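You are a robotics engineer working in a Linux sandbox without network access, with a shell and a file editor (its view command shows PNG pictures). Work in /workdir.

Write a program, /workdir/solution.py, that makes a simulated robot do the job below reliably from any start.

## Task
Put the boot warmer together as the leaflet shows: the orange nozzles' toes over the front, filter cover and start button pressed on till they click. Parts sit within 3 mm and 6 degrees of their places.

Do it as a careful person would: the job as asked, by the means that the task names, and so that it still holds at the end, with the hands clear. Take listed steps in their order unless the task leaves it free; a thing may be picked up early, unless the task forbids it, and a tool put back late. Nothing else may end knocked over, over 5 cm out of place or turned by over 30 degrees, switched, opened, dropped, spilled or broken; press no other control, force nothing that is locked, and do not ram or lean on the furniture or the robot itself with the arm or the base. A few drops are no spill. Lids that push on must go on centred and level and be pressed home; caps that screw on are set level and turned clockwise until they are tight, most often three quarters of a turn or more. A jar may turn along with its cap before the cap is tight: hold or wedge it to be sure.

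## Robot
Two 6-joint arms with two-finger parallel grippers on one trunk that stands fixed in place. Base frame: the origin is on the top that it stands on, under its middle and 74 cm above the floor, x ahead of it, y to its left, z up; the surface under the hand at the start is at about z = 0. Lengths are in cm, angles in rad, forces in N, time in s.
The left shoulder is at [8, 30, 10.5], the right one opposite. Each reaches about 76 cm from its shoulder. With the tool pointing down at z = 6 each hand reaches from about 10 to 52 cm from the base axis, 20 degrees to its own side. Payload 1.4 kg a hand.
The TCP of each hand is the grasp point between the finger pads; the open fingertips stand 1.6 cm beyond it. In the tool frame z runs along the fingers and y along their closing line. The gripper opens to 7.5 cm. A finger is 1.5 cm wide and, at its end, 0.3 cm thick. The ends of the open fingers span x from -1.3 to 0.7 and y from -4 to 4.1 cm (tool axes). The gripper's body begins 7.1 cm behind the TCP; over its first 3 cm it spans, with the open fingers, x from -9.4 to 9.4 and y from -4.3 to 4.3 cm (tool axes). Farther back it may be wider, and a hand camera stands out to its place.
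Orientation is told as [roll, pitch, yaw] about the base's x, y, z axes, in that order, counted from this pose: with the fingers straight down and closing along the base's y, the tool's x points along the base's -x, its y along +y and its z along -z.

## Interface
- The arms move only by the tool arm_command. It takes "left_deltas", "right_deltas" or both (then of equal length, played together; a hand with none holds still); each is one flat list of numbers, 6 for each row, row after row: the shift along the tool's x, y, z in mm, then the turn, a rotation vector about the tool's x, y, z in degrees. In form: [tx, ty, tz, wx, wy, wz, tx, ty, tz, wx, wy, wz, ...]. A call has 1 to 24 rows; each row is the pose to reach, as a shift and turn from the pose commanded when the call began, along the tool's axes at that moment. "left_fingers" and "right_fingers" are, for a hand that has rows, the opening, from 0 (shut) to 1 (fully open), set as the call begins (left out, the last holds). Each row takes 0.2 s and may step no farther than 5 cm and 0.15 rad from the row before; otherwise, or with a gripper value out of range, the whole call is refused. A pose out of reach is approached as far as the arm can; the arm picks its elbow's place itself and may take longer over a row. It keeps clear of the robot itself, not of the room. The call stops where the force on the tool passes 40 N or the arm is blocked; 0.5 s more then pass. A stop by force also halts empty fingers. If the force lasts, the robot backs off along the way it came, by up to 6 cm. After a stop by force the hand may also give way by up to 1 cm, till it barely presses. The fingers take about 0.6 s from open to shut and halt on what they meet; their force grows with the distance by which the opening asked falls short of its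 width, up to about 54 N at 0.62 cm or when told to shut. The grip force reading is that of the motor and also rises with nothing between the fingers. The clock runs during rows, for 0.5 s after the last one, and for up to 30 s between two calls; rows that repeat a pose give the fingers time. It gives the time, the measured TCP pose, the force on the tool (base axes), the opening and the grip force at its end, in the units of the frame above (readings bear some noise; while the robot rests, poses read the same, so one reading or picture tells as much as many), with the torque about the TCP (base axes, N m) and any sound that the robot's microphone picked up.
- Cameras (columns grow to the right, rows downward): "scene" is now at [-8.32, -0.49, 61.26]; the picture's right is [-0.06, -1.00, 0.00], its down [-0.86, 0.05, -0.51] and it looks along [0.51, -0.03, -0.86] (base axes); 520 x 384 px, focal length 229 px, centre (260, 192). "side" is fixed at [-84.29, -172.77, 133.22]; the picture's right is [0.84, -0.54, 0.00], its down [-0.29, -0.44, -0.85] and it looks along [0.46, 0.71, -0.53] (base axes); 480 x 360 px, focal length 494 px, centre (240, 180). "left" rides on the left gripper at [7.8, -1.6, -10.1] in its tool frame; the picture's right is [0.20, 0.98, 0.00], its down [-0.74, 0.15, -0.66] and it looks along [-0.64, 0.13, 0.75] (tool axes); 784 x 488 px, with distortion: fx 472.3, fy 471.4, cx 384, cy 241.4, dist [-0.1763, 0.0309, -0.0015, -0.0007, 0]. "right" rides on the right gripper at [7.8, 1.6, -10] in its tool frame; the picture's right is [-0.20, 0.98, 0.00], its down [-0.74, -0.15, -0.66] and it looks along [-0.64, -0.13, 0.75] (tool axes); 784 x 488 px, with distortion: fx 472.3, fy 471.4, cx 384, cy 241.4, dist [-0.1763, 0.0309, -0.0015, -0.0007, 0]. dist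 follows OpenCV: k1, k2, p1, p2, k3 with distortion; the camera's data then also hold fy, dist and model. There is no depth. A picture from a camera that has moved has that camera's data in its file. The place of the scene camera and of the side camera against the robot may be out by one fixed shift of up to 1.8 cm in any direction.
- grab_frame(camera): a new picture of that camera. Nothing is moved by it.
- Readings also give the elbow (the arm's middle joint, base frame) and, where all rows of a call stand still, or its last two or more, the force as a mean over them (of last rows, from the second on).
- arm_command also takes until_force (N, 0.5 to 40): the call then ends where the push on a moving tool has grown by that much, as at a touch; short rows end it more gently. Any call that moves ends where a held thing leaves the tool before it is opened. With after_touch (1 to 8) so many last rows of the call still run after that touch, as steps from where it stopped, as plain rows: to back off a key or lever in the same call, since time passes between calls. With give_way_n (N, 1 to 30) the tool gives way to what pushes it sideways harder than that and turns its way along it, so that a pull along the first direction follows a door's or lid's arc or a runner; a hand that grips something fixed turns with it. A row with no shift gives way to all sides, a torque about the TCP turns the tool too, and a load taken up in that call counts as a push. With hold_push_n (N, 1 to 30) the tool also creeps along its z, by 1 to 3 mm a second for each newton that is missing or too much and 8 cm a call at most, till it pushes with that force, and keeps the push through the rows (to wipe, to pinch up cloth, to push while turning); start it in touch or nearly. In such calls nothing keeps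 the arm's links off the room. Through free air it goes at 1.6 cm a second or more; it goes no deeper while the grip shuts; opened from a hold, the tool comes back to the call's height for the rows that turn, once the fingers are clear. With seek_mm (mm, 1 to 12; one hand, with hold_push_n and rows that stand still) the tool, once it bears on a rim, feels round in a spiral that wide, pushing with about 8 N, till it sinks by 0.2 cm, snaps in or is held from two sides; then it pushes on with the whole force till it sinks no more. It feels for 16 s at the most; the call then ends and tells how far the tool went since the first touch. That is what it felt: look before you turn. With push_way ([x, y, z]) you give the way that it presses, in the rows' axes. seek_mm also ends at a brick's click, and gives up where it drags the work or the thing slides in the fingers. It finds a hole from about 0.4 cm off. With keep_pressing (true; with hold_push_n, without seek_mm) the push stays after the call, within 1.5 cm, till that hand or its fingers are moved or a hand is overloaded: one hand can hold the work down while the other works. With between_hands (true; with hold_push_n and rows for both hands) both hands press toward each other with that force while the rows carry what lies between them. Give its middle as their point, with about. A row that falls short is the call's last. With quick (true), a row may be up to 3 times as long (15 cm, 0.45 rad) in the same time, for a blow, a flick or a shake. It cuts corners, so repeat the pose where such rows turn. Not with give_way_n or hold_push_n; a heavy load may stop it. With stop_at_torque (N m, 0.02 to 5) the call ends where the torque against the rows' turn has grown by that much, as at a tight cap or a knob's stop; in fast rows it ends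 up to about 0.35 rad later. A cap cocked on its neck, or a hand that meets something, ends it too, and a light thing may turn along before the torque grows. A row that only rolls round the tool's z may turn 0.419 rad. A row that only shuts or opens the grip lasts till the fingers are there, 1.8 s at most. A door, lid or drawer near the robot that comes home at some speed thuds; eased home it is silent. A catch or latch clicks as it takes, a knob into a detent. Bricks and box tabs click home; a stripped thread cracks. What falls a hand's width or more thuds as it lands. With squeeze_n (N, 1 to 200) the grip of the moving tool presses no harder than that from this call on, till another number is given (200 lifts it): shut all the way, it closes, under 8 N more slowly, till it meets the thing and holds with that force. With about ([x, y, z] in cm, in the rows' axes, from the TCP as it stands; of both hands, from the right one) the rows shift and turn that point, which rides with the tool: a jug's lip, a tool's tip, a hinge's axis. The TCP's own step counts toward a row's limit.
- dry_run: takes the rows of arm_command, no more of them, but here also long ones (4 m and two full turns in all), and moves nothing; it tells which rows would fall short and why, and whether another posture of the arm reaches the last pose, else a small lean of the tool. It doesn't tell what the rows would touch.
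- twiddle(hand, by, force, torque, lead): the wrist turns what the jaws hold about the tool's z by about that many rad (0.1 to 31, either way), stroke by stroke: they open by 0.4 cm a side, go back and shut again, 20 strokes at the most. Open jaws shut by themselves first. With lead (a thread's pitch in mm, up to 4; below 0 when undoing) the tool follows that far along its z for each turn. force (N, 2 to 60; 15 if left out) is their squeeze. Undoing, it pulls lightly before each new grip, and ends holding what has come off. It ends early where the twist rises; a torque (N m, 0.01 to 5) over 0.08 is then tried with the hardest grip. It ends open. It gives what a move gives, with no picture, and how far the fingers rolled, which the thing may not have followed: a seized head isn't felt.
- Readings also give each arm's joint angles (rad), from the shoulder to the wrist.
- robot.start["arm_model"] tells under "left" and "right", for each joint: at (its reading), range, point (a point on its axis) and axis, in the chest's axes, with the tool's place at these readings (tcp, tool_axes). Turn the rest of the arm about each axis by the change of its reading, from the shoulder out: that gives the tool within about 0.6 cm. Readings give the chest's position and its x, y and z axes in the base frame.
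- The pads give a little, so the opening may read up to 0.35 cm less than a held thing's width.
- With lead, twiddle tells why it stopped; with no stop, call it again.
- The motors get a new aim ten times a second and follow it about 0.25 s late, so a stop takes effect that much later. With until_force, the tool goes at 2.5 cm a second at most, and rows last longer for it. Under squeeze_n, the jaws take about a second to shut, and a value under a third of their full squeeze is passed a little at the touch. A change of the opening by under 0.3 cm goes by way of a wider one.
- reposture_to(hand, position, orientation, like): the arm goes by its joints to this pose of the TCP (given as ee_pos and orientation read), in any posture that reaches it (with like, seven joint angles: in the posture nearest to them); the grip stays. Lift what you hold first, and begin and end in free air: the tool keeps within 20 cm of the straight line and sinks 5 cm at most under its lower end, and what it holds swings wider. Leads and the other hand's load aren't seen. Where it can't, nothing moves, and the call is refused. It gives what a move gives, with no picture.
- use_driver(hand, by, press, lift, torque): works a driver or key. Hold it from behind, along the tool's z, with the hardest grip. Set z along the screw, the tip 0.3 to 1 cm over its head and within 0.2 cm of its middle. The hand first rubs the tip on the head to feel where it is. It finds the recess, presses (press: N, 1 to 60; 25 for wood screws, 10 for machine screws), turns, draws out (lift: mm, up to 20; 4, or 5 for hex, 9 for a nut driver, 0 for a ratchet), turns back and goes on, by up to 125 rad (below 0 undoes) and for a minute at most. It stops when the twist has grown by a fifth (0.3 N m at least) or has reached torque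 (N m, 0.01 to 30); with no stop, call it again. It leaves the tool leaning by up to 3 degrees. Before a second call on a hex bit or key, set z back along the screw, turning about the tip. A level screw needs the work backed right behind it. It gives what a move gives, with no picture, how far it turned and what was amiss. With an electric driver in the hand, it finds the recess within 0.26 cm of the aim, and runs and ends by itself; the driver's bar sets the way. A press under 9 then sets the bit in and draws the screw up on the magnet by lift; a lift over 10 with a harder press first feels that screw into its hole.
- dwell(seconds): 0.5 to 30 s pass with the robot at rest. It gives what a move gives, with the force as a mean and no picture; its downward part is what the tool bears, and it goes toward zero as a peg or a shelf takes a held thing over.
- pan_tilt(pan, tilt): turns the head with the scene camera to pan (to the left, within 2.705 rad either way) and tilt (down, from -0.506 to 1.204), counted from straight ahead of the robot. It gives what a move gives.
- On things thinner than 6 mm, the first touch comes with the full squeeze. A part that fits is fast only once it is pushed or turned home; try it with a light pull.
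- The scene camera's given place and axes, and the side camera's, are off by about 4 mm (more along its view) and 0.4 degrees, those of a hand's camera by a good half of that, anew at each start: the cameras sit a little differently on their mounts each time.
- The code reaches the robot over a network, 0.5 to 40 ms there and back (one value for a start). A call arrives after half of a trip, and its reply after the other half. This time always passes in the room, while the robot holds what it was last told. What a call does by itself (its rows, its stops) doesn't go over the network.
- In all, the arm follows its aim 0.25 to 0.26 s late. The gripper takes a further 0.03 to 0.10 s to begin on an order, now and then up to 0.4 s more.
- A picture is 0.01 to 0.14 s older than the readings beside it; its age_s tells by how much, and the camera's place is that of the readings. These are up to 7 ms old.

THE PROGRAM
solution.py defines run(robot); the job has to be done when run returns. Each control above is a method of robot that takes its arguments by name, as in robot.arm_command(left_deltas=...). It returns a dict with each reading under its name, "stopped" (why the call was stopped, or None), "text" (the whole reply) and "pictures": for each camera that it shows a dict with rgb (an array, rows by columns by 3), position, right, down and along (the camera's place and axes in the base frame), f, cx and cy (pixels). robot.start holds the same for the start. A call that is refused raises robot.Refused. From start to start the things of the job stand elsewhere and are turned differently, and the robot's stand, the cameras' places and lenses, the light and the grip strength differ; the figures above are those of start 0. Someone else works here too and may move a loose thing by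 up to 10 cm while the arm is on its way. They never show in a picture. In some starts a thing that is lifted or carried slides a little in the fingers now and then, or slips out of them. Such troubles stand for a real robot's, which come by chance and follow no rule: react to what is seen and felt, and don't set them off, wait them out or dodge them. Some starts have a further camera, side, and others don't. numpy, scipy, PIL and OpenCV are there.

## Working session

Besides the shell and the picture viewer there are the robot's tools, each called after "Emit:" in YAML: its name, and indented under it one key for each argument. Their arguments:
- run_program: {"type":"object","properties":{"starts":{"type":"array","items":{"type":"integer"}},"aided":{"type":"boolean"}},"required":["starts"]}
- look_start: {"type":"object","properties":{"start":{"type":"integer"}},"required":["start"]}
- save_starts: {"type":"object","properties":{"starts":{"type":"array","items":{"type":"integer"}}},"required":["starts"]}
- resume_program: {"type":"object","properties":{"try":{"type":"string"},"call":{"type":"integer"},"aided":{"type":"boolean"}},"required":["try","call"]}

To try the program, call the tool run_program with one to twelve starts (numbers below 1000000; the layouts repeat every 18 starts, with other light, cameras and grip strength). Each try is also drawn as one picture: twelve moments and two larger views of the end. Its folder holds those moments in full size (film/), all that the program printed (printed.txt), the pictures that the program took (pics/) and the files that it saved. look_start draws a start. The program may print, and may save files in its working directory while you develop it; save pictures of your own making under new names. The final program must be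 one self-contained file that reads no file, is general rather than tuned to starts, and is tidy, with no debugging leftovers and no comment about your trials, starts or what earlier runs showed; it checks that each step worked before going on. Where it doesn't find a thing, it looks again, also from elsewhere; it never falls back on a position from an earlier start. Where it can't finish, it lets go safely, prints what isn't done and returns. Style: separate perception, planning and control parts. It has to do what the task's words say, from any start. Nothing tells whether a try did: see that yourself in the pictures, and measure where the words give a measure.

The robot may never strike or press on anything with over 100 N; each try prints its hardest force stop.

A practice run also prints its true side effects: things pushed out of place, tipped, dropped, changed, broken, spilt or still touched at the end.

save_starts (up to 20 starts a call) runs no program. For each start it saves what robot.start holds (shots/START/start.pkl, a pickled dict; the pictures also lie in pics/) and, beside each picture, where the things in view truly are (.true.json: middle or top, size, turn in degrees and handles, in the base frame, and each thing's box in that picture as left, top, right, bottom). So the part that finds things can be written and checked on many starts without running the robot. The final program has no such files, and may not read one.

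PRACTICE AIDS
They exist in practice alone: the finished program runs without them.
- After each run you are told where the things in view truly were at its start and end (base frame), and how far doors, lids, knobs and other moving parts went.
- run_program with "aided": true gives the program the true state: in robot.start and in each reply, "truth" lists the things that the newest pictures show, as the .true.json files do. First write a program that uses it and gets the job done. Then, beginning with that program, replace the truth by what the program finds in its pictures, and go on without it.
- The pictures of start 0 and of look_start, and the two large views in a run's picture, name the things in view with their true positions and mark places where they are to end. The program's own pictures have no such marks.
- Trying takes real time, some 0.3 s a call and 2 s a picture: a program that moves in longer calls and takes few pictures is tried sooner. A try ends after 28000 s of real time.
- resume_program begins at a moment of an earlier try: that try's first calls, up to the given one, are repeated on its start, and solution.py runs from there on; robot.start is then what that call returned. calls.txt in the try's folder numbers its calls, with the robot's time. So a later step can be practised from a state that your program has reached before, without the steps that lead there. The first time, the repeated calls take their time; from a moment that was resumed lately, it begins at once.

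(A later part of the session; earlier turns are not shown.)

```bash
cd /workdir; sed -n 420,819p src/30_perception.py
```

```text
        return screens

    def in_view(self, points, screens):
        pixels = self.picture.project(points)
        shown = self.picture.contains(pixels) & (points[:, 2] < self.robot_depth[self.picture.cells(pixels)])
        way = unit(points.mean(0))
        cone = np.arccos(np.clip(unit(points) @ way, -1, 1)).max()
        for shape, eye, margin in screens:
            centre = carry(inverse(eye), shape.middle)
            width = np.arcsin((shape.radius + 1) / norm(centre)) if shape.radius + 1 < norm(centre) else np.pi
            if shown.any() and np.arccos(np.clip(unit(centre) @ way, -1, 1)) < cone + width:
                shown[shown] = ~shape.hides(eye[:3, 3], carry(eye, points[shown]), margin)
        return shown

    def shows(self, points):
        """Which points of the room are in view."""
        return self.in_view(carry(inverse(self.camera.pose()), points), self.screens(None))

    def outline(self, shape, placed, screens):
        """Indices of a shape's edge samples that are in view, and their share of its whole outline."""
        eye = inverse(placed)[:3, 3]
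        samples = shape.outline(eye, finest=2.6 * norm(eye - shape.middle) / self.picture.focal[0])
        if len(samples) == 0:
            return samples, 0.0
        if shape is BASE.shape:
            screens = screens + [(body.shape, inverse(placed @ body.local), -0.1) for body in self.world.on_base()]
        shown = self.in_view(carry(placed, shape.points[samples]), screens)
        return samples[shown], shown.mean()

    def trace(self, shape, placed, samples):
        return self.picture.trace(carry(placed, shape.points[samples]), shape.steps[samples] @ placed[:3, :3].T)

    def pixel_rates(self, shape, placed, samples, normals):
        """How far the samples move along their normals with a twist of the shape."""
        points = shape.points[samples]
        moved = self.picture.project(carry(placed, points + 1e-3 * np.eye(4, 3)[:, None]))
        rates = ((moved[:3] - moved[3]) * normals).sum(-1).T / 1e-3
        return np.c_[rates, np.cross(points, rates)]

    def explore(self, shape, placed, samples, covariance, blur):
        """Cross-entropy search for the twist that lays the outline on edges."""
        _, normals, lengths = self.trace(shape, placed, samples)
        chosen = self.random.choice(len(samples), min(len(samples), 220), replace=False, p=lengths / lengths.sum())
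        points, normals = shape.points[samples[chosen]], normals[chosen]
        covariance = covariance + 1e-9 * np.eye(6)
        prior, mean, scatter = np.linalg.inv(covariance), np.zeros(6), covariance
        for step in [b for b in (8.0, 5.0, 3.0) if b < blur] + [2.0, 1.2]:
            twists = self.random.multivariate_normal(mean, scatter, 1500 if blur > 8 else 600, method="eigh")
            twists[0] = mean
            pixels = self.picture.project(carry(placed @ from_twist(twists), points))
            scores = self.picture.edginess(pixels, normals, step).mean(1) - 0.003 * (twists @ prior * twists).sum(1)
            best = twists[np.argsort(-scores)[:len(twists) // 22]]
            mean, scatter = best[:len(best) // 3].mean(0), 1.2 * np.cov(best.T) + 1e-4 * covariance
        return mean

    def fit(self, shape, expected, covariance, screens):
        """Fits a shape, expected at a pose in the camera's frame, to the edges; None if it is out of view."""
        placed = expected
        samples, shown = self.outline(shape, placed, screens)
        if len(samples) < 12:
            return None
        rates = self.pixel_rates(shape, placed, samples, self.trace(shape, placed, samples)[1])
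        doubt = np.sqrt(np.percentile((rates @ covariance * rates).sum(1), 80))
        if doubt > 1.8:
            placed = expected @ from_twist(self.explore(shape, placed, samples, covariance, doubt))
        for number, sigma in enumerate((2.5, 2.0, 1.5, 1.2, 1.2)):
            if number in (0, 2):
                samples, shown = self.outline(shape, placed, screens)
                if len(samples) < 12:
                    return None
            pixels, normals, lengths = self.trace(shape, placed, samples)
            offsets, contrast = self.picture.nearest_edges(pixels, normals, shape.shade[samples], sigma)
            lengths = np.minimum(lengths / 8, 1)
            weights = edge_weight(offsets, contrast, sigma) * lengths / 1.2 ** 2
            rates = self.pixel_rates(shape, placed, samples, normals)
            information, pull = rates.T @ (rates * weights[:, None]), rates.T @ (offsets * weights)
            twist = to_twist(inverse(expected) @ placed)
            step = np.linalg.solve(np.eye(6) + covariance @ information, covariance @ pull - twist)
            placed, pull = placed @ from_twist(step), pull - information @ step
        on_edge = contrast ** 4 / (contrast ** 4 + 0.014 ** 4) / (1 + (offsets / 1.1) ** 4)
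        return Match(placed, information, pull, float(on_edge @ lengths / lengths.sum()), shown)

    def likeness(self, colour, pixels, fallen=False, shaded=False):
        """How well these pixels suit a colour given against the table's, from 0 to 1.

        What has fallen catches more light; what may be in the hand's shadow can be much darker.
        """
        if self.colours is None:
            logs = np.log(cv2.GaussianBlur(self.picture.rgb, (0, 0), 0.8) + 8)
            colours = np.dstack([logs[..., 0] - logs[..., 1], logs[..., 2] - logs[..., 1], logs.mean(2)])
            self.colours = colours - self.table_colour(colours)
        scatter = np.array([0.09, 0.09, 0.36 + 0.14 * fallen]) + np.array([0.2, 0.2, 0.25]) * norm(np.array(colour[:2]))
        offsets = self.colours[self.picture.cells(pixels)] - colour - 0.2 * fallen * UP
        offsets[..., 2] -= np.clip(offsets[..., 2], -0.7 * shaded, 0)
        return np.exp(-0.5 * norm(offsets / scatter) ** 2)

    def table_colour(self, colours):
        points = carry(inverse(self.camera.pose()), box(np.arange(5, 52), np.arange(-45, 46), [0]))
        shown = self.in_view(points, self.screens(None))
        seen = colours[self.picture.cells(self.picture.project(points[shown]))] if shown.sum() > 30 else colours.reshape(-1, 3)
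        low, high = np.percentile(seen[:, 2], (50, 90))
        return np.median(seen[(seen[:, 2] >= low) & (seen[:, 2] <= high)], 0)

    def colour_match(self, kind, placed, screens, shaded=False):
        """How well the colour within the outline suits a kind; None if too little of it is in view."""
        shape = kind.shape
        inner = carry(placed, shape.middle + 0.7 * (shape.skin - shape.middle))
        shown, fallen = self.in_view(inner, screens), lean_of(self.camera.pose() @ placed) > 0.5
        if shown.mean() < 0.25:
            return None
        return self.likeness(kind.colour, self.picture.project(inner[shown]), fallen, shaded).mean()

    def coarseness(self, placed):
        """Size of a pixel at a pose in the camera's frame."""
        return norm(placed[:3, 3]) / self.picture.focal[0]

    def on_table(self, kind, placed, screens):
        """Whether what surrounds a thing at this pose in the room has the table's colour."""
        x, y, _ = carry(placed, kind.shape.middle)
        around = carry(inverse(self.camera.pose()), ring(kind.shape.radius + 1.5, 0, x, y))
        shown = self.in_view(around, screens)
        return shown.sum() < 8 or np.percentile(self.likeness((0, 0, -0.2), self.picture.project(around[shown])), 70) > 0.3

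    @staticmethod
    def grid_step(kind):
        return float(np.clip(kind.shape.radius / 7, 0.5, 1.3))

    def guesses(self, kind, rest, xs, ys, count):
        """The likeliest poses of a kind resting in that way on a part of the table."""
        shape, view = kind.shape, inverse(self.camera.pose())
        step = self.grid_step(kind)
        spots = box(np.arange(*xs, step), np.arange(*ys, step), [0])
        middles = carry(view, spots + carry(rest, shape.middle))
        around = self.picture.project(middles[:, None] + 0.3 * shape.radius * ring(1, 0, corners=6) @ view[:3, :3].T)
        colour = self.likeness(kind.colour, around, lean_of(rest) > 0.5).mean(1)
        keep = np.nonzero(self.in_view(middles, self.screens(None)) & (colour > 0.12))[0]
        upright_round = kind.symmetry == 0 and abs(rest[2, 2]) > 0.99
        yaws = np.arange(0, 2 * np.pi / max(kind.symmetry * (rest[2, 2] > 0.99), 1), 1.3 * step / shape.radius)
        yaws = np.zeros(1) if upright_round else yaws
        keep = keep[np.argsort(-colour[keep])[:60000 // len(yaws)]]
        if len(keep) == 0:
            return []
        blur = float(np.clip(np.round(0.4 * step * self.picture.focal[0] / np.median(middles[keep, 2])), 1.2, 8.0))
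        poses = pose(position=spots[keep])[:, None] @ turn("z", yaws) @ rest
        scores = np.array([self.template_scores(shape, view @ poses[:, i], blur) for i in range(len(yaws))]).T
        scores += 0.15 * colour[keep, None]
        guesses = []
        while len(guesses) < count and scores.max() > 0:
            spot, yaw = np.unravel_index(np.argmax(scores), scores.shape)
            guesses.append(poses[spot, yaw])
            near = norm(spots[keep] - spots[keep[spot]]) < max(1.5, 0.25 * shape.radius)
            scores[np.ix_(near, np.cos(yaws - yaws[yaw]) > 0.7)] = 0
        return guesses

    def template_scores(self, shape, poses, blur):
        ways = unit(inverse(poses)[:, :3, 3] - shape.middle)
        sectors = np.round(np.c_[np.arctan2(ways[:, 1], ways[:, 0]), np.arcsin(ways[:, 2])] / (10 * DEG)).astype(int)
        codes = sectors[:, 0] * 100 + sectors[:, 1]
        _, first, which = np.unique(codes, return_index=True, return_inverse=True)
        samples = np.array([shape.template(*sectors[i]) for i in first])[which]
        axes = np.swapaxes(poses[:, :3, :3], 1, 2)
        pixels, normals, _ = self.picture.trace(shape.points[samples] @ axes + poses[:, None, :3, 3], shape.steps[samples] @ axes)
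        return self.picture.edginess(pixels, normals, blur).mean(1)

    def detect(self, kind, rests, xs, ys, count):
        """Candidates for a kind on a part of the table, the best first: (merit, pose in the room, match)."""
        found, eye, screens, step = [], self.camera.pose(), self.screens(None), self.grid_step(kind)
        slack = spreads(step * np.array([0.8, 0.8, 0.24]), (0.4, 0.4, 75 * step / kind.shape.radius))
        for rest in rests:
            for guess in self.guesses(kind, rest, xs, ys, count):
                match = self.fit(kind.shape, inverse(eye) @ guess, reframe(slack, pose(guess[:3, :3].T)), screens)
                colour = self.colour_match(kind, match.pose, screens) if match else None
                if colour is not None and self.on_table(kind, guess, screens):
                    by_shape = np.clip(1 - 2.2 * self.coarseness(match.pose), 0.45, 0.8)
                    merit = match.support * min(1, by_shape + colour) * min(1, 0.3 + match.shown)
                    moved = eye @ match.pose @ inverse(guess)
                    level = turn("z", yaw_of(moved)) @ guess
                    level[:2, 3] = (eye @ match.pose)[:2, 3]
                    found.append((merit, level, match))
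                    dbg.candidate(kind, level, match, colour, merit)  #dbg
        return sorted(found, key=lambda candidate: -candidate[0])


class World:
    """What is known of the room: the arms, the cameras and the things."""

    TABLE = (-3, 66), (-72, 72)
    GOOD_SUPPORT, FAIR_SUPPORT, POOR_SUPPORT = 0.72, 0.55, 0.42
    GOOD_MERIT, FAIR_MERIT = 0.68, 0.45

    def __init__(self, start):
        self.estimator = Filter()
        self.hands = [Hand(name, start, self.estimator) for name in ("left", "right")]
        self.scene_camera = SceneCamera(self.estimator)
        self.plates = [Plate(hand) for hand in self.hands]
        self.bodies = []
        self.phantoms = []  # kind and place of what a close look did not bear out

    def other(self, hand):
        return self.hands[1 - self.hands.index(hand)]

    def all_of(self, kind):
        return [body for body in self.bodies if body.kind is kind]

    @property
    def base(self):
        return self.all_of(BASE)[0]

    def on_base(self):
        return [body for body in self.bodies if isinstance(body.parent, Body)]

    def adrift(self, kind):
        """The things of a kind that are lost, and neither held nor taken to be on their seats."""
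        return [body for body in self.all_of(kind) if body.lost and not body.seated and body.parent not in self.hands]

    def missing(self):
        """The kinds of which not all are accounted for."""
        return [kind for kind in KINDS if len(self.all_of(kind)) - len(self.adrift(kind)) < kind.count]

    def sight(self, camera, data):
        picture = Picture(data)
        camera.take(picture)
        return Sight(picture, camera, self)

    def match(self, sight, thing, extra=0.0):
        covariance = self.estimator.uncertainty(thing, sight.camera) + extra + self.floor(sight, thing)
        return sight.fit(thing.shape, inverse(sight.camera.pose()) @ thing.pose(), covariance, sight.screens(thing))

    def floor(self, sight, thing):
        """What a picture cannot tell of a thing's pose, however clear its edges."""
        eye = inverse(thing.pose()) @ sight.camera.pose()
        ray = thing.shape.middle - eye[:3, 3]
        floor = spreads(0.01 + 0.15 * norm(ray) / sight.picture.focal[0], 0.1)
        floor[:3, :3] += np.outer(ray, ray) * (0.012 / thing.shape.radius) ** 2
        return floor

    def fuse(self, sight, thing, match):
        self.estimator.fuse(thing, sight.camera, match, self.floor(sight, thing))

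    def refresh(self, sight, subject=None):
        """Refines all that a picture shows, the biggest first; tells whether it shows the subject."""
        eye = sight.camera.pose()[:3, 3]
        bodies = sorted((body for body in self.bodies if body.kind is not LEAFLET),
                        key=lambda body: -body.shape.radius / norm(body.middle() - eye))
        if sight.camera is not self.scene_camera and not self.bears_out(sight, bodies):
            dbg.log("DOUBT", sight.camera.name)  #dbg
            sight.camera.parent.doubt()
        seen = [body for body in bodies if self.track(sight, body, body is subject)]
        self.drop_doubles()
        return subject in seen and not subject.lost

    def drop_doubles(self):
        """Where two bodies have been fitted to one thing, one that lies loose is in truth elsewhere."""
        for first, second in itertools.permutations(self.bodies, 2):
            if first.kind is second.kind and second.parent is None and not first.lost:
                second.lost |= norm(first.middle() - second.middle()) < 2.5

    def bears_out(self, sight, bodies):
        """Whether a picture agrees with the things on the table; if not, its camera is not where it seems."""
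        votes = []
        for body in bodies:
            match = self.match(sight, body) if body.parent is None and not body.lost else None
            if match and match.shown > 0.4:
                votes.append(match.support > 0.65)
            if votes.count(True) == 2 or votes.count(False) == 2:
                break
        return votes.count(False) < 2

    def track(self, sight, body, closely):
        """Refines a body's pose and tells whether it was seen; it may have moved a little, or be lost."""
        match, slack = self.match(sight, body), None
        if match is None or isinstance(body.parent, Body) and body.parent.lost:
            return False
        clear_view = match.shown > (0.15 if closely else 0.4)
        if clear_view and (closely or not body.seated):
            match, slack = self.rematch(sight, body, match, (0.9, 0.7) if closely else (0.75, 0.6))
        dbg.tracked(sight, body, match, slack)  #dbg
        if match.support < (self.GOOD_SUPPORT if body.lost else self.FAIR_SUPPORT):
            body.lost |= clear_view and (closely or match.support < self.POOR_SUPPORT)
            return False
        if body.lost and not (clear_view and self.can_be(sight, body, match)):
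            return False
        if slack is not None:
            body.loosen(slack)
            body.seated = False
        at_rest = body.parent is None and slack is None and not body.lost and body.kind is not BASE
        if not (at_rest and sight.camera is self.scene_camera):  # the same view would only repeat its errors
            self.fuse(sight, body, match)
        body.lost = False
        return True

    def rematch(self, sight, body, match, enough):
        """A clearly better match, near or farther off, with the slack that it takes; else the given one."""
        taken, expected = None, carry(match.pose, body.shape.skin)
        for slack, support in zip((body.slack(), 9 * body.slack()), enough):
            other = self.match(sight, body, slack) if match.support < support else None
            if other is None or other.support < max(match.support + 0.08, 0.65) or other.shown < 0.6 * match.shown:
                continue
            aside = norm(np.cross(unit(expected), carry(other.pose, body.shape.skin))).max()
            if aside > 0.35 if body.seated else self.can_be(sight, body, other):
                match, taken = other, slack
        return match, taken

    def can_be(self, sight, body, match):
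        """Whether a match on the table has the body's colour and a place that is free for it."""
        if body.parent is not None:
            return True
        colour = sight.colour_match(body.kind, match.pose, sight.screens(body), sight.camera is not self.scene_camera)
        return (colour is None or colour > 0.08) and self.has_room(sight, body.kind, sight.camera.pose() @ match.pose, body)

    def hear(self, hand, sound):
        """A snap latches the part that is nearest to the hand, and a pop undoes that."""
        parts = self.all_of(BUTTON) + self.all_of(COVER)
        for word in re.findall("snap|click|pop", sound) if parts else []:
            min(parts, key=lambda part: norm(part.middle() - hand.pose()[:3, 3])).latched = word != "pop"

    def see_robot(self, sight):
        """Learns how a camera sits from the parts of the robot that it sees."""
        for part in self.plates if sight.camera is self.scene_camera else sight.camera.parent.fingers():
            match = self.match(sight, part)
            dbg.tracked(sight, part, match)  #dbg
            if match and match.support > self.FAIR_SUPPORT:
                self.estimator.fuse(part, sight.camera, match, spreads(0.06, 0.6))

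    def has_room(self, sight, kind, placed, itself=None):
        """Whether a thing can be at this pose: not in another or in the robot, nor behind the leaflet.

        The head's camera is not believed where a close look has found nothing.
        """
        skin, middle = carry(placed, kind.shape.skin), carry(placed, kind.shape.middle)
        if sight.camera is self.scene_camera and any(what is kind and norm(spot - middle) < 1.5 for what, spot in self.phantoms):
            return False
        balls = np.vstack([POLE_BALLS[:1]] + [hand.foot() for hand in self.hands])
        if (norm(skin[:, None] - balls[:, :3]) < balls[:, 3] - 2).any():
            return False
        for leaflet in self.all_of(LEAFLET):
            x, y, z = carry(inverse(leaflet.pose()), skin).T
            if ((x > 0.5 + z) & (np.abs(y) < leaflet.shape.high[1])).any():
                return False
        others = [body for body in self.bodies if body.located and body.kind is not LEAFLET
                  and (itself is None or itself not in (body, body.parent))]
        return all(body.shape.box_distance(carry(inverse(body.pose()), (skin + middle) / 2)).min() > 0 for body in others)

    def discover(self, sight, caution=0.45):
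        """Looks through a picture for what is missing, and returns the doubtful finds.

        What was seen before may have fallen over. The coarser a find's pixels, the more caution asks of it.
        """
        for kinds in ([BASE], [LEAFLET, PAN], KINDS[3:], KINDS[2:]):
            candidates = []
            for kind in filter(kinds.__contains__, self.missing()):
                rests = kind.rests() if self.adrift(kind) else kind.rests()[:1]
                candidates += [(kind, *found) for found in sight.detect(kind, rests, *self.TABLE, 4 + 3 * kind.count)]
            for kind, merit, placed, match in sorted(candidates, key=lambda candidate: -candidate[1]):
                coarseness = sight.coarseness(match.pose) * min(1, 6 / kind.shape.radius)
                if merit > self.GOOD_MERIT + caution * coarseness and kind in self.missing() and self.has_room(sight, kind, placed):
                    self.adopt(sight, kind, placed, match)
        return [(merit, carry(placed, kind.shape.middle)) for kind, merit, placed, _ in candidates
                if merit > self.FAIR_MERIT and kind in self.missing() and self.has_room(sight, kind, placed)]

    def adopt(self, sight, kind, placed, match):
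        if self.adrift(kind):
            body = min(self.adrift(kind), key=lambda body: norm(body.middle() - placed[:3, 3]))
        else:
            body = Body(kind, self.estimator)
            self.bodies.append(body)
        body.set_down(placed, 3.0, 10)
        self.fuse(sight, body, match)
        doubt = sight.coarseness(match.pose) + 2 * (1 - match.support * match.shown)
        body.loosen(body.sliding(doubt, 20 * doubt / kind.shape.radius))


class SearchMap:
    """Where on the table the missing things are likeliest to be."""

    def __init__(self, world, overview):
        self.spots = box(np.arange(0, 64, 2.5), np.arange(-66, 67, 2.5), [1.5])
        self.chance = np.where(overview.shows(self.spots), 0.1, 1.0)
        for body in world.bodies:
            local = carry(inverse(body.pose()), self.spots)
            if body in world.adrift(body.kind):
                self.chance += 3 * self.around(body.middle(), 9)
            elif body.kind is LEAFLET:
                self.chance[(local[:, 0] > 0) & (np.abs(local[:, 1]) < body.shape.high[1])] = 0

    def around(self, point, radius):
        return np.exp(-0.5 * (norm((self.spots - point)[:, :2]) / radius) ** 2)

    def note(self, finds):
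        """Raises the chances at doubtful finds."""
        for merit, point in finds:
            self.chance = np.maximum(self.chance, 60 * merit ** 3 * self.around(point, 2.5))

    def best_spot(self):
        spot = self.spots[np.argmax(np.exp(-0.5 * (cdist(self.spots, self.spots) / 7) ** 2) @ self.chance)]
        self.chance[norm(self.spots - spot) < 9] *= 0.2
        return spot

    def rule_out(self, sight):
        self.chance[sight.shows(self.spots) & (norm(self.spots - sight.camera.pose()[:3, 3]) < 50)] *= 0.1
```

```bash
cd /workdir; cat src/60_job.py
```

```text
class Job:
    """Puts the parts together, one move a round; each round begins with a check of the whole scene."""

    MOST_ROUNDS, MOST_VIEWS, MOST_TRIES = 70, 16, 6
    UNSEEN_HEIGHT = 8.5

    def __init__(self, robot):
        self.robot = robot
        self.world = World(robot.start)
        self.planner = Planner(self.world)
        self.arms = {hand: Arm(robot, hand, self.planner) for hand in self.world.hands}
        self.steps = leaflet_steps()
        self.slots = [slot for step in self.steps for slot in step]
        self.transfer = None   # the move of the part that a hand holds
        self.attempts = []     # hand, body and grasp (None for a press) of what was tried and has not worked
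        self.uncalibrated, self.sought = list(self.world.hands), None
        dbg.start(self)  #dbg

    def aversion(self, hand, body, grasp):
        """Extra cost of what resembles a failed attempt."""
        failed = [tried for by, what, tried in self.attempts if by is hand and what is body and (tried is None) == (grasp is None)]
        return sum(0.7 + (grasp is not None and np.allclose(tried.tool, grasp.tool, atol=0.25)) for tried in failed)

    # Looking

    def look(self, camera, subject=None):
        """Takes a picture and refines what it shows; also tells whether that includes the subject."""
        reply = self.robot.grab_frame(camera=camera.name)
        dbg.frame(reply)  #dbg
        sight = self.world.sight(camera, reply["pictures"][camera.name])
        seen = self.world.refresh(sight, subject)
        dbg.looked(self, sight)  #dbg
        if subject and subject.lost:
            self.world.phantoms.append((subject.kind, subject.middle()))
            self.world.discover(sight)
        return sight, seen

    def visit(self, target, distance, subject=None):
        """Looks at a point with the nearer free hand that can; returns its sight, or None."""
        hands = [hand for hand in self.world.hands if not hand.held]
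        for hand in sorted(hands, key=lambda hand: norm(target - hand.kinematics.origin)):
            if not self.world.other(hand).held:
                self.arms[self.world.other(hand)].park()
            q = self.planner.viewpoint(hand, target, distance, subject, margin=6.0)
            if q is not None:
                self.arms[hand].travel(q, FULL_OPENING)
                return self.look(hand.camera, subject)[0]
        return None

    def search(self, overview, finds):
        """Looks from elsewhere for what is missing: where it last was, then wherever it may be hidden."""
        chances = SearchMap(self.world, overview)
        chances.note(finds)
        doubted = [body for kind in KINDS for body in self.world.adrift(kind)]
        for _ in range(self.MOST_VIEWS):
            if not self.world.missing():
                break
            doubted = [body for body in doubted if body.lost]
            subject = doubted.pop() if doubted else None
            sight = self.visit(subject.middle() if subject else chances.best_spot(), 34, subject)
            if sight is not None:
                finds = self.world.discover(sight)
                chances.rule_out(sight)
                chances.note([(0.8 * merit, point) for merit, point in finds])
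                dbg.found(self)  #dbg

    def calibrate(self, arm):
        """Learns an arm's errors from a few views of the base."""
        for distance, side, tilt in ((34, 0, 30), (26, 45, 20), (26, -45, 40)):
            q = self.planner.viewpoint(arm.hand, self.world.base.middle(), distance, self.world.base, side * DEG, tilt * DEG, 5.0)
            if q is not None:
                arm.travel(q)
                sight, _ = self.look(arm.hand.camera)
                self.world.see_robot(sight)
                self.world.discover(sight)
        arm.park()

    def sits(self, body, slot, above=0.0):
        aside, height, angle = self.planner.misfit(body, slot)
        dbg.log(f"  misfit {body.kind.name} {aside:.2f} {height:.2f} {angle / DEG:.1f}") if aside < 3 and (above or aside > 0.2 or abs(height) > 0.3 or angle > 2 * DEG) else None  #dbg
        return not body.lost and aside < 0.45 and height < 0.5 + above and angle < 4 * DEG

    def check_slots(self):
        """Finds out which slots are filled; a part that seems not to sit gets a closer look."""
        for slot in reversed(self.slots):
            body = slot.part
            if body in self.world.on_base() and not self.sits(body, slot):
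                body.pin(self.world.base, slot.seat)
                if not any(above.below is slot and above.part for above in self.slots):
                    self.visit(body.middle(), 22, body)
            slot.part = next((other for other in self.world.on_base() if other.kind is slot.kind and self.sits(other, slot)), None)
            if slot.part and not slot.part.seated:
                slot.part.pin(self.world.base, slot.seat)
            if body and body is not slot.part:
                body.seated = body.latched = False
                raise Setback(f"the {slot.kind.name} is not in its place")

    def check_grip(self):
        """Finds out whether the part that was being carried is still in the fingers."""
        arm, body = self.arms[self.transfer.hand], self.transfer.body
        arm.grip(0)
        if arm.hand.opening < 1.0:
            print(f"The {body.kind.name} has fallen.")
            body.set_down(shift(*body.middle()[:2]) @ body.kind.rests()[0], 3.0, 30)
            body.lost = True
            arm.hand.held = self.transfer = None

    def review(self):
        """Gets the empty hands out of the way and brings all that is known up to date."""
        if self.transfer:
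            self.check_grip()
        for arm in self.arms.values():
            arm.back_off() if arm.hand.held else arm.park()
        sight, _ = self.look(self.world.scene_camera)
        if not self.world.bodies:
            self.world.see_robot(sight)
        finds = self.world.discover(sight)
        dbg.found(self)  #dbg
        try:
            self.planner.floor = self.UNSEEN_HEIGHT if self.world.missing() else 0.0
            while self.uncalibrated and BASE not in self.world.missing() and not self.transfer:
                self.calibrate(self.arms[self.uncalibrated.pop()])
            if self.world.missing() and self.world.missing() != self.sought:
                self.search(sight, finds)
                self.world.discover(sight, caution=0.0)
        finally:
            self.planner.floor = 0.0
        self.sought = self.world.missing()
        if BASE in self.sought or self.uncalibrated and not self.transfer:
            self.sought = None
            raise Setback("the base was not to be seen")
        self.check_slots()
        for arm in self.arms.values():
            if not arm.hand.held:
                arm.park()

    # Handling

    def pick(self, transfer):
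        """Takes hold of a part and lifts it."""
        arm, hand, body, grasp = self.arms[transfer.hand], transfer.hand, transfer.body, transfer.grasp
        planned = transfer.pick_pose()
        arm.travel(arm.joints_for(planned @ shift(z=-STANDOFF)), grasp.wide)
        for back in (2.5, 0.0):
            body.loosen(0.05 * body.slack())
            if not self.look(hand.camera, body)[1] and body.lost:
                if self.aversion(hand, body, grasp) > 2:
                    hand.doubt()
                    self.uncalibrated.append(hand)
                raise Setback(f"the {body.kind.name} is not where it was")
            if norm(to_twist(inverse(planned) @ transfer.pick_pose()) * np.repeat([1, 8], 3)) > 2.0:
                raise Setback(f"the {body.kind.name} has moved")
            arm.glide(transfer.pick_pose() @ shift(z=-back))
        arm.settle(transfer.pick_pose(), 0.13)
        arm.expect(transfer.pick_pose(), 0.7)
        slip = to_twist(inverse(hand.pose()) @ transfer.pick_pose()) * [1, 0, 1, 0, 1, 0]
        arm.grip(0)
        if not -0.5 < hand.opening - grasp.width < 0.3:
            arm.grip(grasp.wide)
            body.loosen(body.slack())
            raise Setback(f"the fingers did not close on the {body.kind.name} as they should")
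        local = from_twist(slip) @ inverse(grasp.tool)
        body.attach(hand, local, reframe(spreads((0.3, 0.1, 0.3), (1.5, 3, 1.5)), inverse(local)))
        body.seated = body.latched = False
        hand.held, self.transfer = body, transfer
        for slot in self.slots:
            slot.part = None if slot.part is body else slot.part
        arm.glide(shift(z=LIFT) @ hand.pose())
        dbg.fault(self, "lift", transfer)  #dbg
        body.loosen(0.1 * body.slack())
        if not self.look(hand.camera, body)[1] and body.lost:
            raise Setback(f"the {body.kind.name} has not come up with the fingers")

    def let_go(self, transfer):
        self.arms[transfer.hand].grip(transfer.grasp.loose)
        transfer.hand.held = self.transfer = None

    def withdraw(self, transfer):
        """Draws the open fingers back from a part and looks at it."""
        transfer.body.loosen(0.05 * transfer.body.slack())
        self.arms[transfer.hand].glide(transfer.hand.pose() @ shift(z=-STANDOFF))
        return self.look(transfer.hand.camera, transfer.body)[1]

    def set_down(self, transfer):
        """Puts the held part on the table."""
        arm, hand, body = self.arms[transfer.hand], transfer.hand, transfer.body
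        arm.travel(arm.joints_for(shift(z=LIFT) @ transfer.goal @ inverse(body.local)))
        self.look(hand.camera, body)
        for height in (1.0, 0.3, -0.15):
            arm.glide(shift(z=height) @ transfer.goal @ inverse(body.local), 0.6)
        self.let_go(transfer)
        body.set_down(transfer.goal, 0.4, 3)
        self.withdraw(transfer)

    def watch(self, transfer, cameras):
        """Measures how the held part stands to the base."""
        transfer.body.loosen(0.1 * transfer.body.slack())
        self.world.base.loosen(self.world.base.sliding(0.05, 0.2))
        for camera in cameras:
            self.look(camera, transfer.body if camera is transfer.hand.camera else None)
        if transfer.body.lost or self.world.base.lost:
            raise Setback(f"the {(transfer.body if transfer.body.lost else self.world.base).kind.name} is not where it should be")

    def second_camera(self, transfer):
        """Brings the free hand to where it sees the held part from the side; else the head's camera has to do."""
        hand = self.world.other(transfer.hand)
        q = self.planner.cross_view(hand, transfer.body)
        if q is None:
            return self.world.scene_camera
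        self.arms[hand].travel(q, FULL_OPENING)
        return hand.camera

    def insert(self, transfer):
        """Lines the held part up with its slot and lowers it; where it catches, lifts it and tries again."""
        arm, hand, body, slot = self.arms[transfer.hand], transfer.hand, transfer.body, transfer.slot
        facing = turn("z", yaw_of(inverse(self.planner.seat(slot)) @ transfer.goal))

        def tool_at(height):
            return shift(z=height) @ self.planner.seat(slot) @ facing @ inverse(body.local)

        def sinks_to(height):
            for _ in range(2):
                arm.glide(tool_at(height), 0.35, tolerance=3.0)
                if self.planner.misfit(body, slot)[1] < height + 0.4:
                    return True
            return False

        hover, cameras = slot.depth + slot.hurdle + HOVER, [hand.camera]
        arm.travel(arm.joints_for(tool_at(hover)))
        dbg.fault(self, "hover", transfer)  #dbg
        for attempt in range(self.MOST_TRIES):
            if len(cameras) == 1 and (slot.clicks or attempt):
                cameras.append(self.second_camera(transfer))
            self.watch(transfer, cameras)
            self.check_room(transfer, tool_at(hover if attempt == 0 else slot.depth + 1), tool_at(slot.drop + 0.6))
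            if attempt == 0:
                arm.settle(tool_at(hover - 1), 0.5, tries=2)
            arm.glide(tool_at(slot.depth + 0.5))
            self.watch(transfer, cameras)
            arm.settle(tool_at(slot.depth + 0.4), 0.15, body.local[:3, 3])
            if sinks_to(slot.depth - 0.75):
                if slot.depth - 0.75 > slot.drop:
                    sinks_to(slot.drop - 0.1)
                self.watch(transfer, cameras)
                if self.sits(body, slot, slot.drop + 0.3):
                    return
            arm.relax()
            arm.settle(shift(z=slot.depth + 1 - self.planner.misfit(body, slot)[1]) @ hand.pose(), 0.25, tries=2)
        raise Setback(f"the {body.kind.name} does not go in")

    def check_room(self, transfer, start, end):
        """Makes sure that the hand is where it was meant to be and has a free way between two poses."""
        hand = transfer.hand
        q = np.array([self.arms[hand].joints_for(tool) for tool in between(start, end, np.linspace(0, 1, 4))])
        if norm(start[:3, 3] - hand.pose()[:3, 3]) > 3.0 or self.planner.clearance(hand, q, hand.opening).min() < -0.1:
            raise Setback(f"the {transfer.body.kind.name} or its place has shifted")

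    def put_in(self, transfer):
        """Puts the held part into its slot and checks that it stays there."""
        body, slot = transfer.body, transfer.slot
        self.insert(transfer)
        self.let_go(transfer)
        body.pin(self.world.base, slot.seat)
        slot.part = body
        self.world.base.loosen(self.world.base.sliding(0.2, 0.7))
        self.withdraw(transfer)
        if not self.sits(body, slot):
            raise Setback(f"the {body.kind.name} seems not to have stayed in its place")

    def press(self, body, hand, tool):
        """Presses a part home with the shut fingers, harder and harder until it clicks."""
        arm = self.arms[hand]
        self.attempts.append((hand, body, None))
        arm.travel(arm.joints_for(shift(z=LIFT) @ body.pose() @ tool), FULL_OPENING)
        before = body.middle()
        if not self.look(hand.camera, body)[1] and body.lost or norm(body.middle() - before) > 1.5:
            raise Setback(f"the {body.kind.name} is not where it was")
        arm.grip(0)
        arm.glide(shift(z=0.8) @ body.pose() @ tool)
        arm.settle(shift(z=0.6) @ body.pose() @ tool, 0.2, FINGER_TIP[1])
        arm.glide(shift(z=-0.3) @ body.pose() @ tool, 0.35)
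        for force in range(8, 33, 6):
            if not body.latched:
                arm.push(force, FINGER_TIP[1])
        arm.relax()
        arm.glide(shift(z=LIFT) @ hand.pose())
        self.world.base.loosen(self.world.base.sliding(0.2, 0.7))
        if not body.latched:
            raise Setback(f"the {body.kind.name} has not clicked")

    # Deciding

    def open_slots(self):
        """What is left of the first step that is not done."""
        return next(filter(None, ([slot for slot in step if not slot.done] for step in self.steps)), [])

    def choose(self, slots, loose):
        """The next move toward filling the slots with loose parts; what lies astray on the base is taken first."""
        strays = [body for body in loose if body.parent is self.world.base]
        if strays:
            loose = [max(strays, key=lambda body: body.middle()[2])]
        slots = [slot for slot in slots if any(body.kind is slot.kind for body in loose)]
        if slots:
            slot = self.planner.hardest_slot(slots, loose)
            loose = [body for body in loose if body.kind is slot.kind]
            transfer = self.planner.transfer(loose, slot, self.aversion)
        elif strays:
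            transfer = self.planner.detour(loose[0], 1.4, 10, None, self.aversion)
        else:
            raise Impasse("a part is not to be found")
        if transfer is None or not np.isfinite(transfer.cost):
            transfer = next(filter(None, (self.planner.make_room(body, self.aversion) for body in loose)), None)
        if transfer is None:
            raise Impasse(f"there is no way to take the {loose[0].kind.name} to its place")
        return transfer

    def advance(self, slots):
        """Makes one move toward finishing the slots."""
        unlatched = [slot for slot in slots if slot.part]
        if self.transfer:
            hand, body = self.transfer.hand, self.transfer.body
            hopeful = not body.lost and self.aversion(hand, body, self.transfer.grasp) < 2
            transfer = self.planner.onward(self.transfer, [slot for slot in slots if hopeful and not slot.part])
            if transfer is None:
                raise Impasse(f"there is no place for the {body.kind.name}")
        elif unlatched:
            body = unlatched[0].part
            presses = sum(what is body and grasp is None for _, what, grasp in self.attempts)
            if presses % 3 < 2 and (plan := self.planner.press_pose(body, self.aversion)):
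                return self.press(body, *plan)
            self.attempts.append((None, body, None))
            transfer = self.choose(unlatched[:1], [body])
        else:
            seated = [slot.part for slot in self.slots]
            transfer = self.choose(slots, [body for body in self.world.bodies
                                           if body.kind.grips and body.located and body not in seated])
        dbg.transfer(transfer)  #dbg
        self.attempts.append((transfer.hand, transfer.body, transfer.grasp))
        if not self.transfer:
            self.pick(transfer)
        self.transfer = transfer
        self.put_in(transfer) if transfer.slot else self.set_down(transfer)
        self.attempts.pop()

    def assemble(self):
        for arm in self.arms.values():
            arm.rise()
        self.go_on()

    def go_on(self):
        for _ in range(self.MOST_ROUNDS):
            dbg.checkpoint(self)  #dbg
            try:
                self.review()
                if not self.open_slots() and not self.transfer:
                    return
                self.advance(self.open_slots())
            except (Setback, self.robot.Refused) as setback:
                print(f"Setback: {setback}.")
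                dbg.log("SETBACK", setback)  #dbg
        raise Impasse("there were too many setbacks")

    def finish(self):
        """Sets down what is still held, takes the hands away and tells what is not done."""
        for _ in range(3):
            try:
                if self.transfer and (transfer := self.planner.onward(self.transfer, [])):
                    self.set_down(transfer)
                for arm in self.arms.values():
                    if not arm.hand.held:
                        arm.park()
                break
            except (Setback, self.robot.Refused) as setback:
                print(f"Setback: {setback}.")
        left = [slot.kind.name for slot in self.slots if not slot.done]
        print("Not done: " + ", ".join(left) + "." if left else "The boot warmer is put together.")


def run(robot):
    if dbg.experiment(robot, globals()): return  #dbg
    job = Job(robot)
    try:
        job.assemble()
    except (Impasse, Setback, robot.Refused) as reason:
        print(f"Cannot go on: {reason}.")
    finally:
        job.finish()
```

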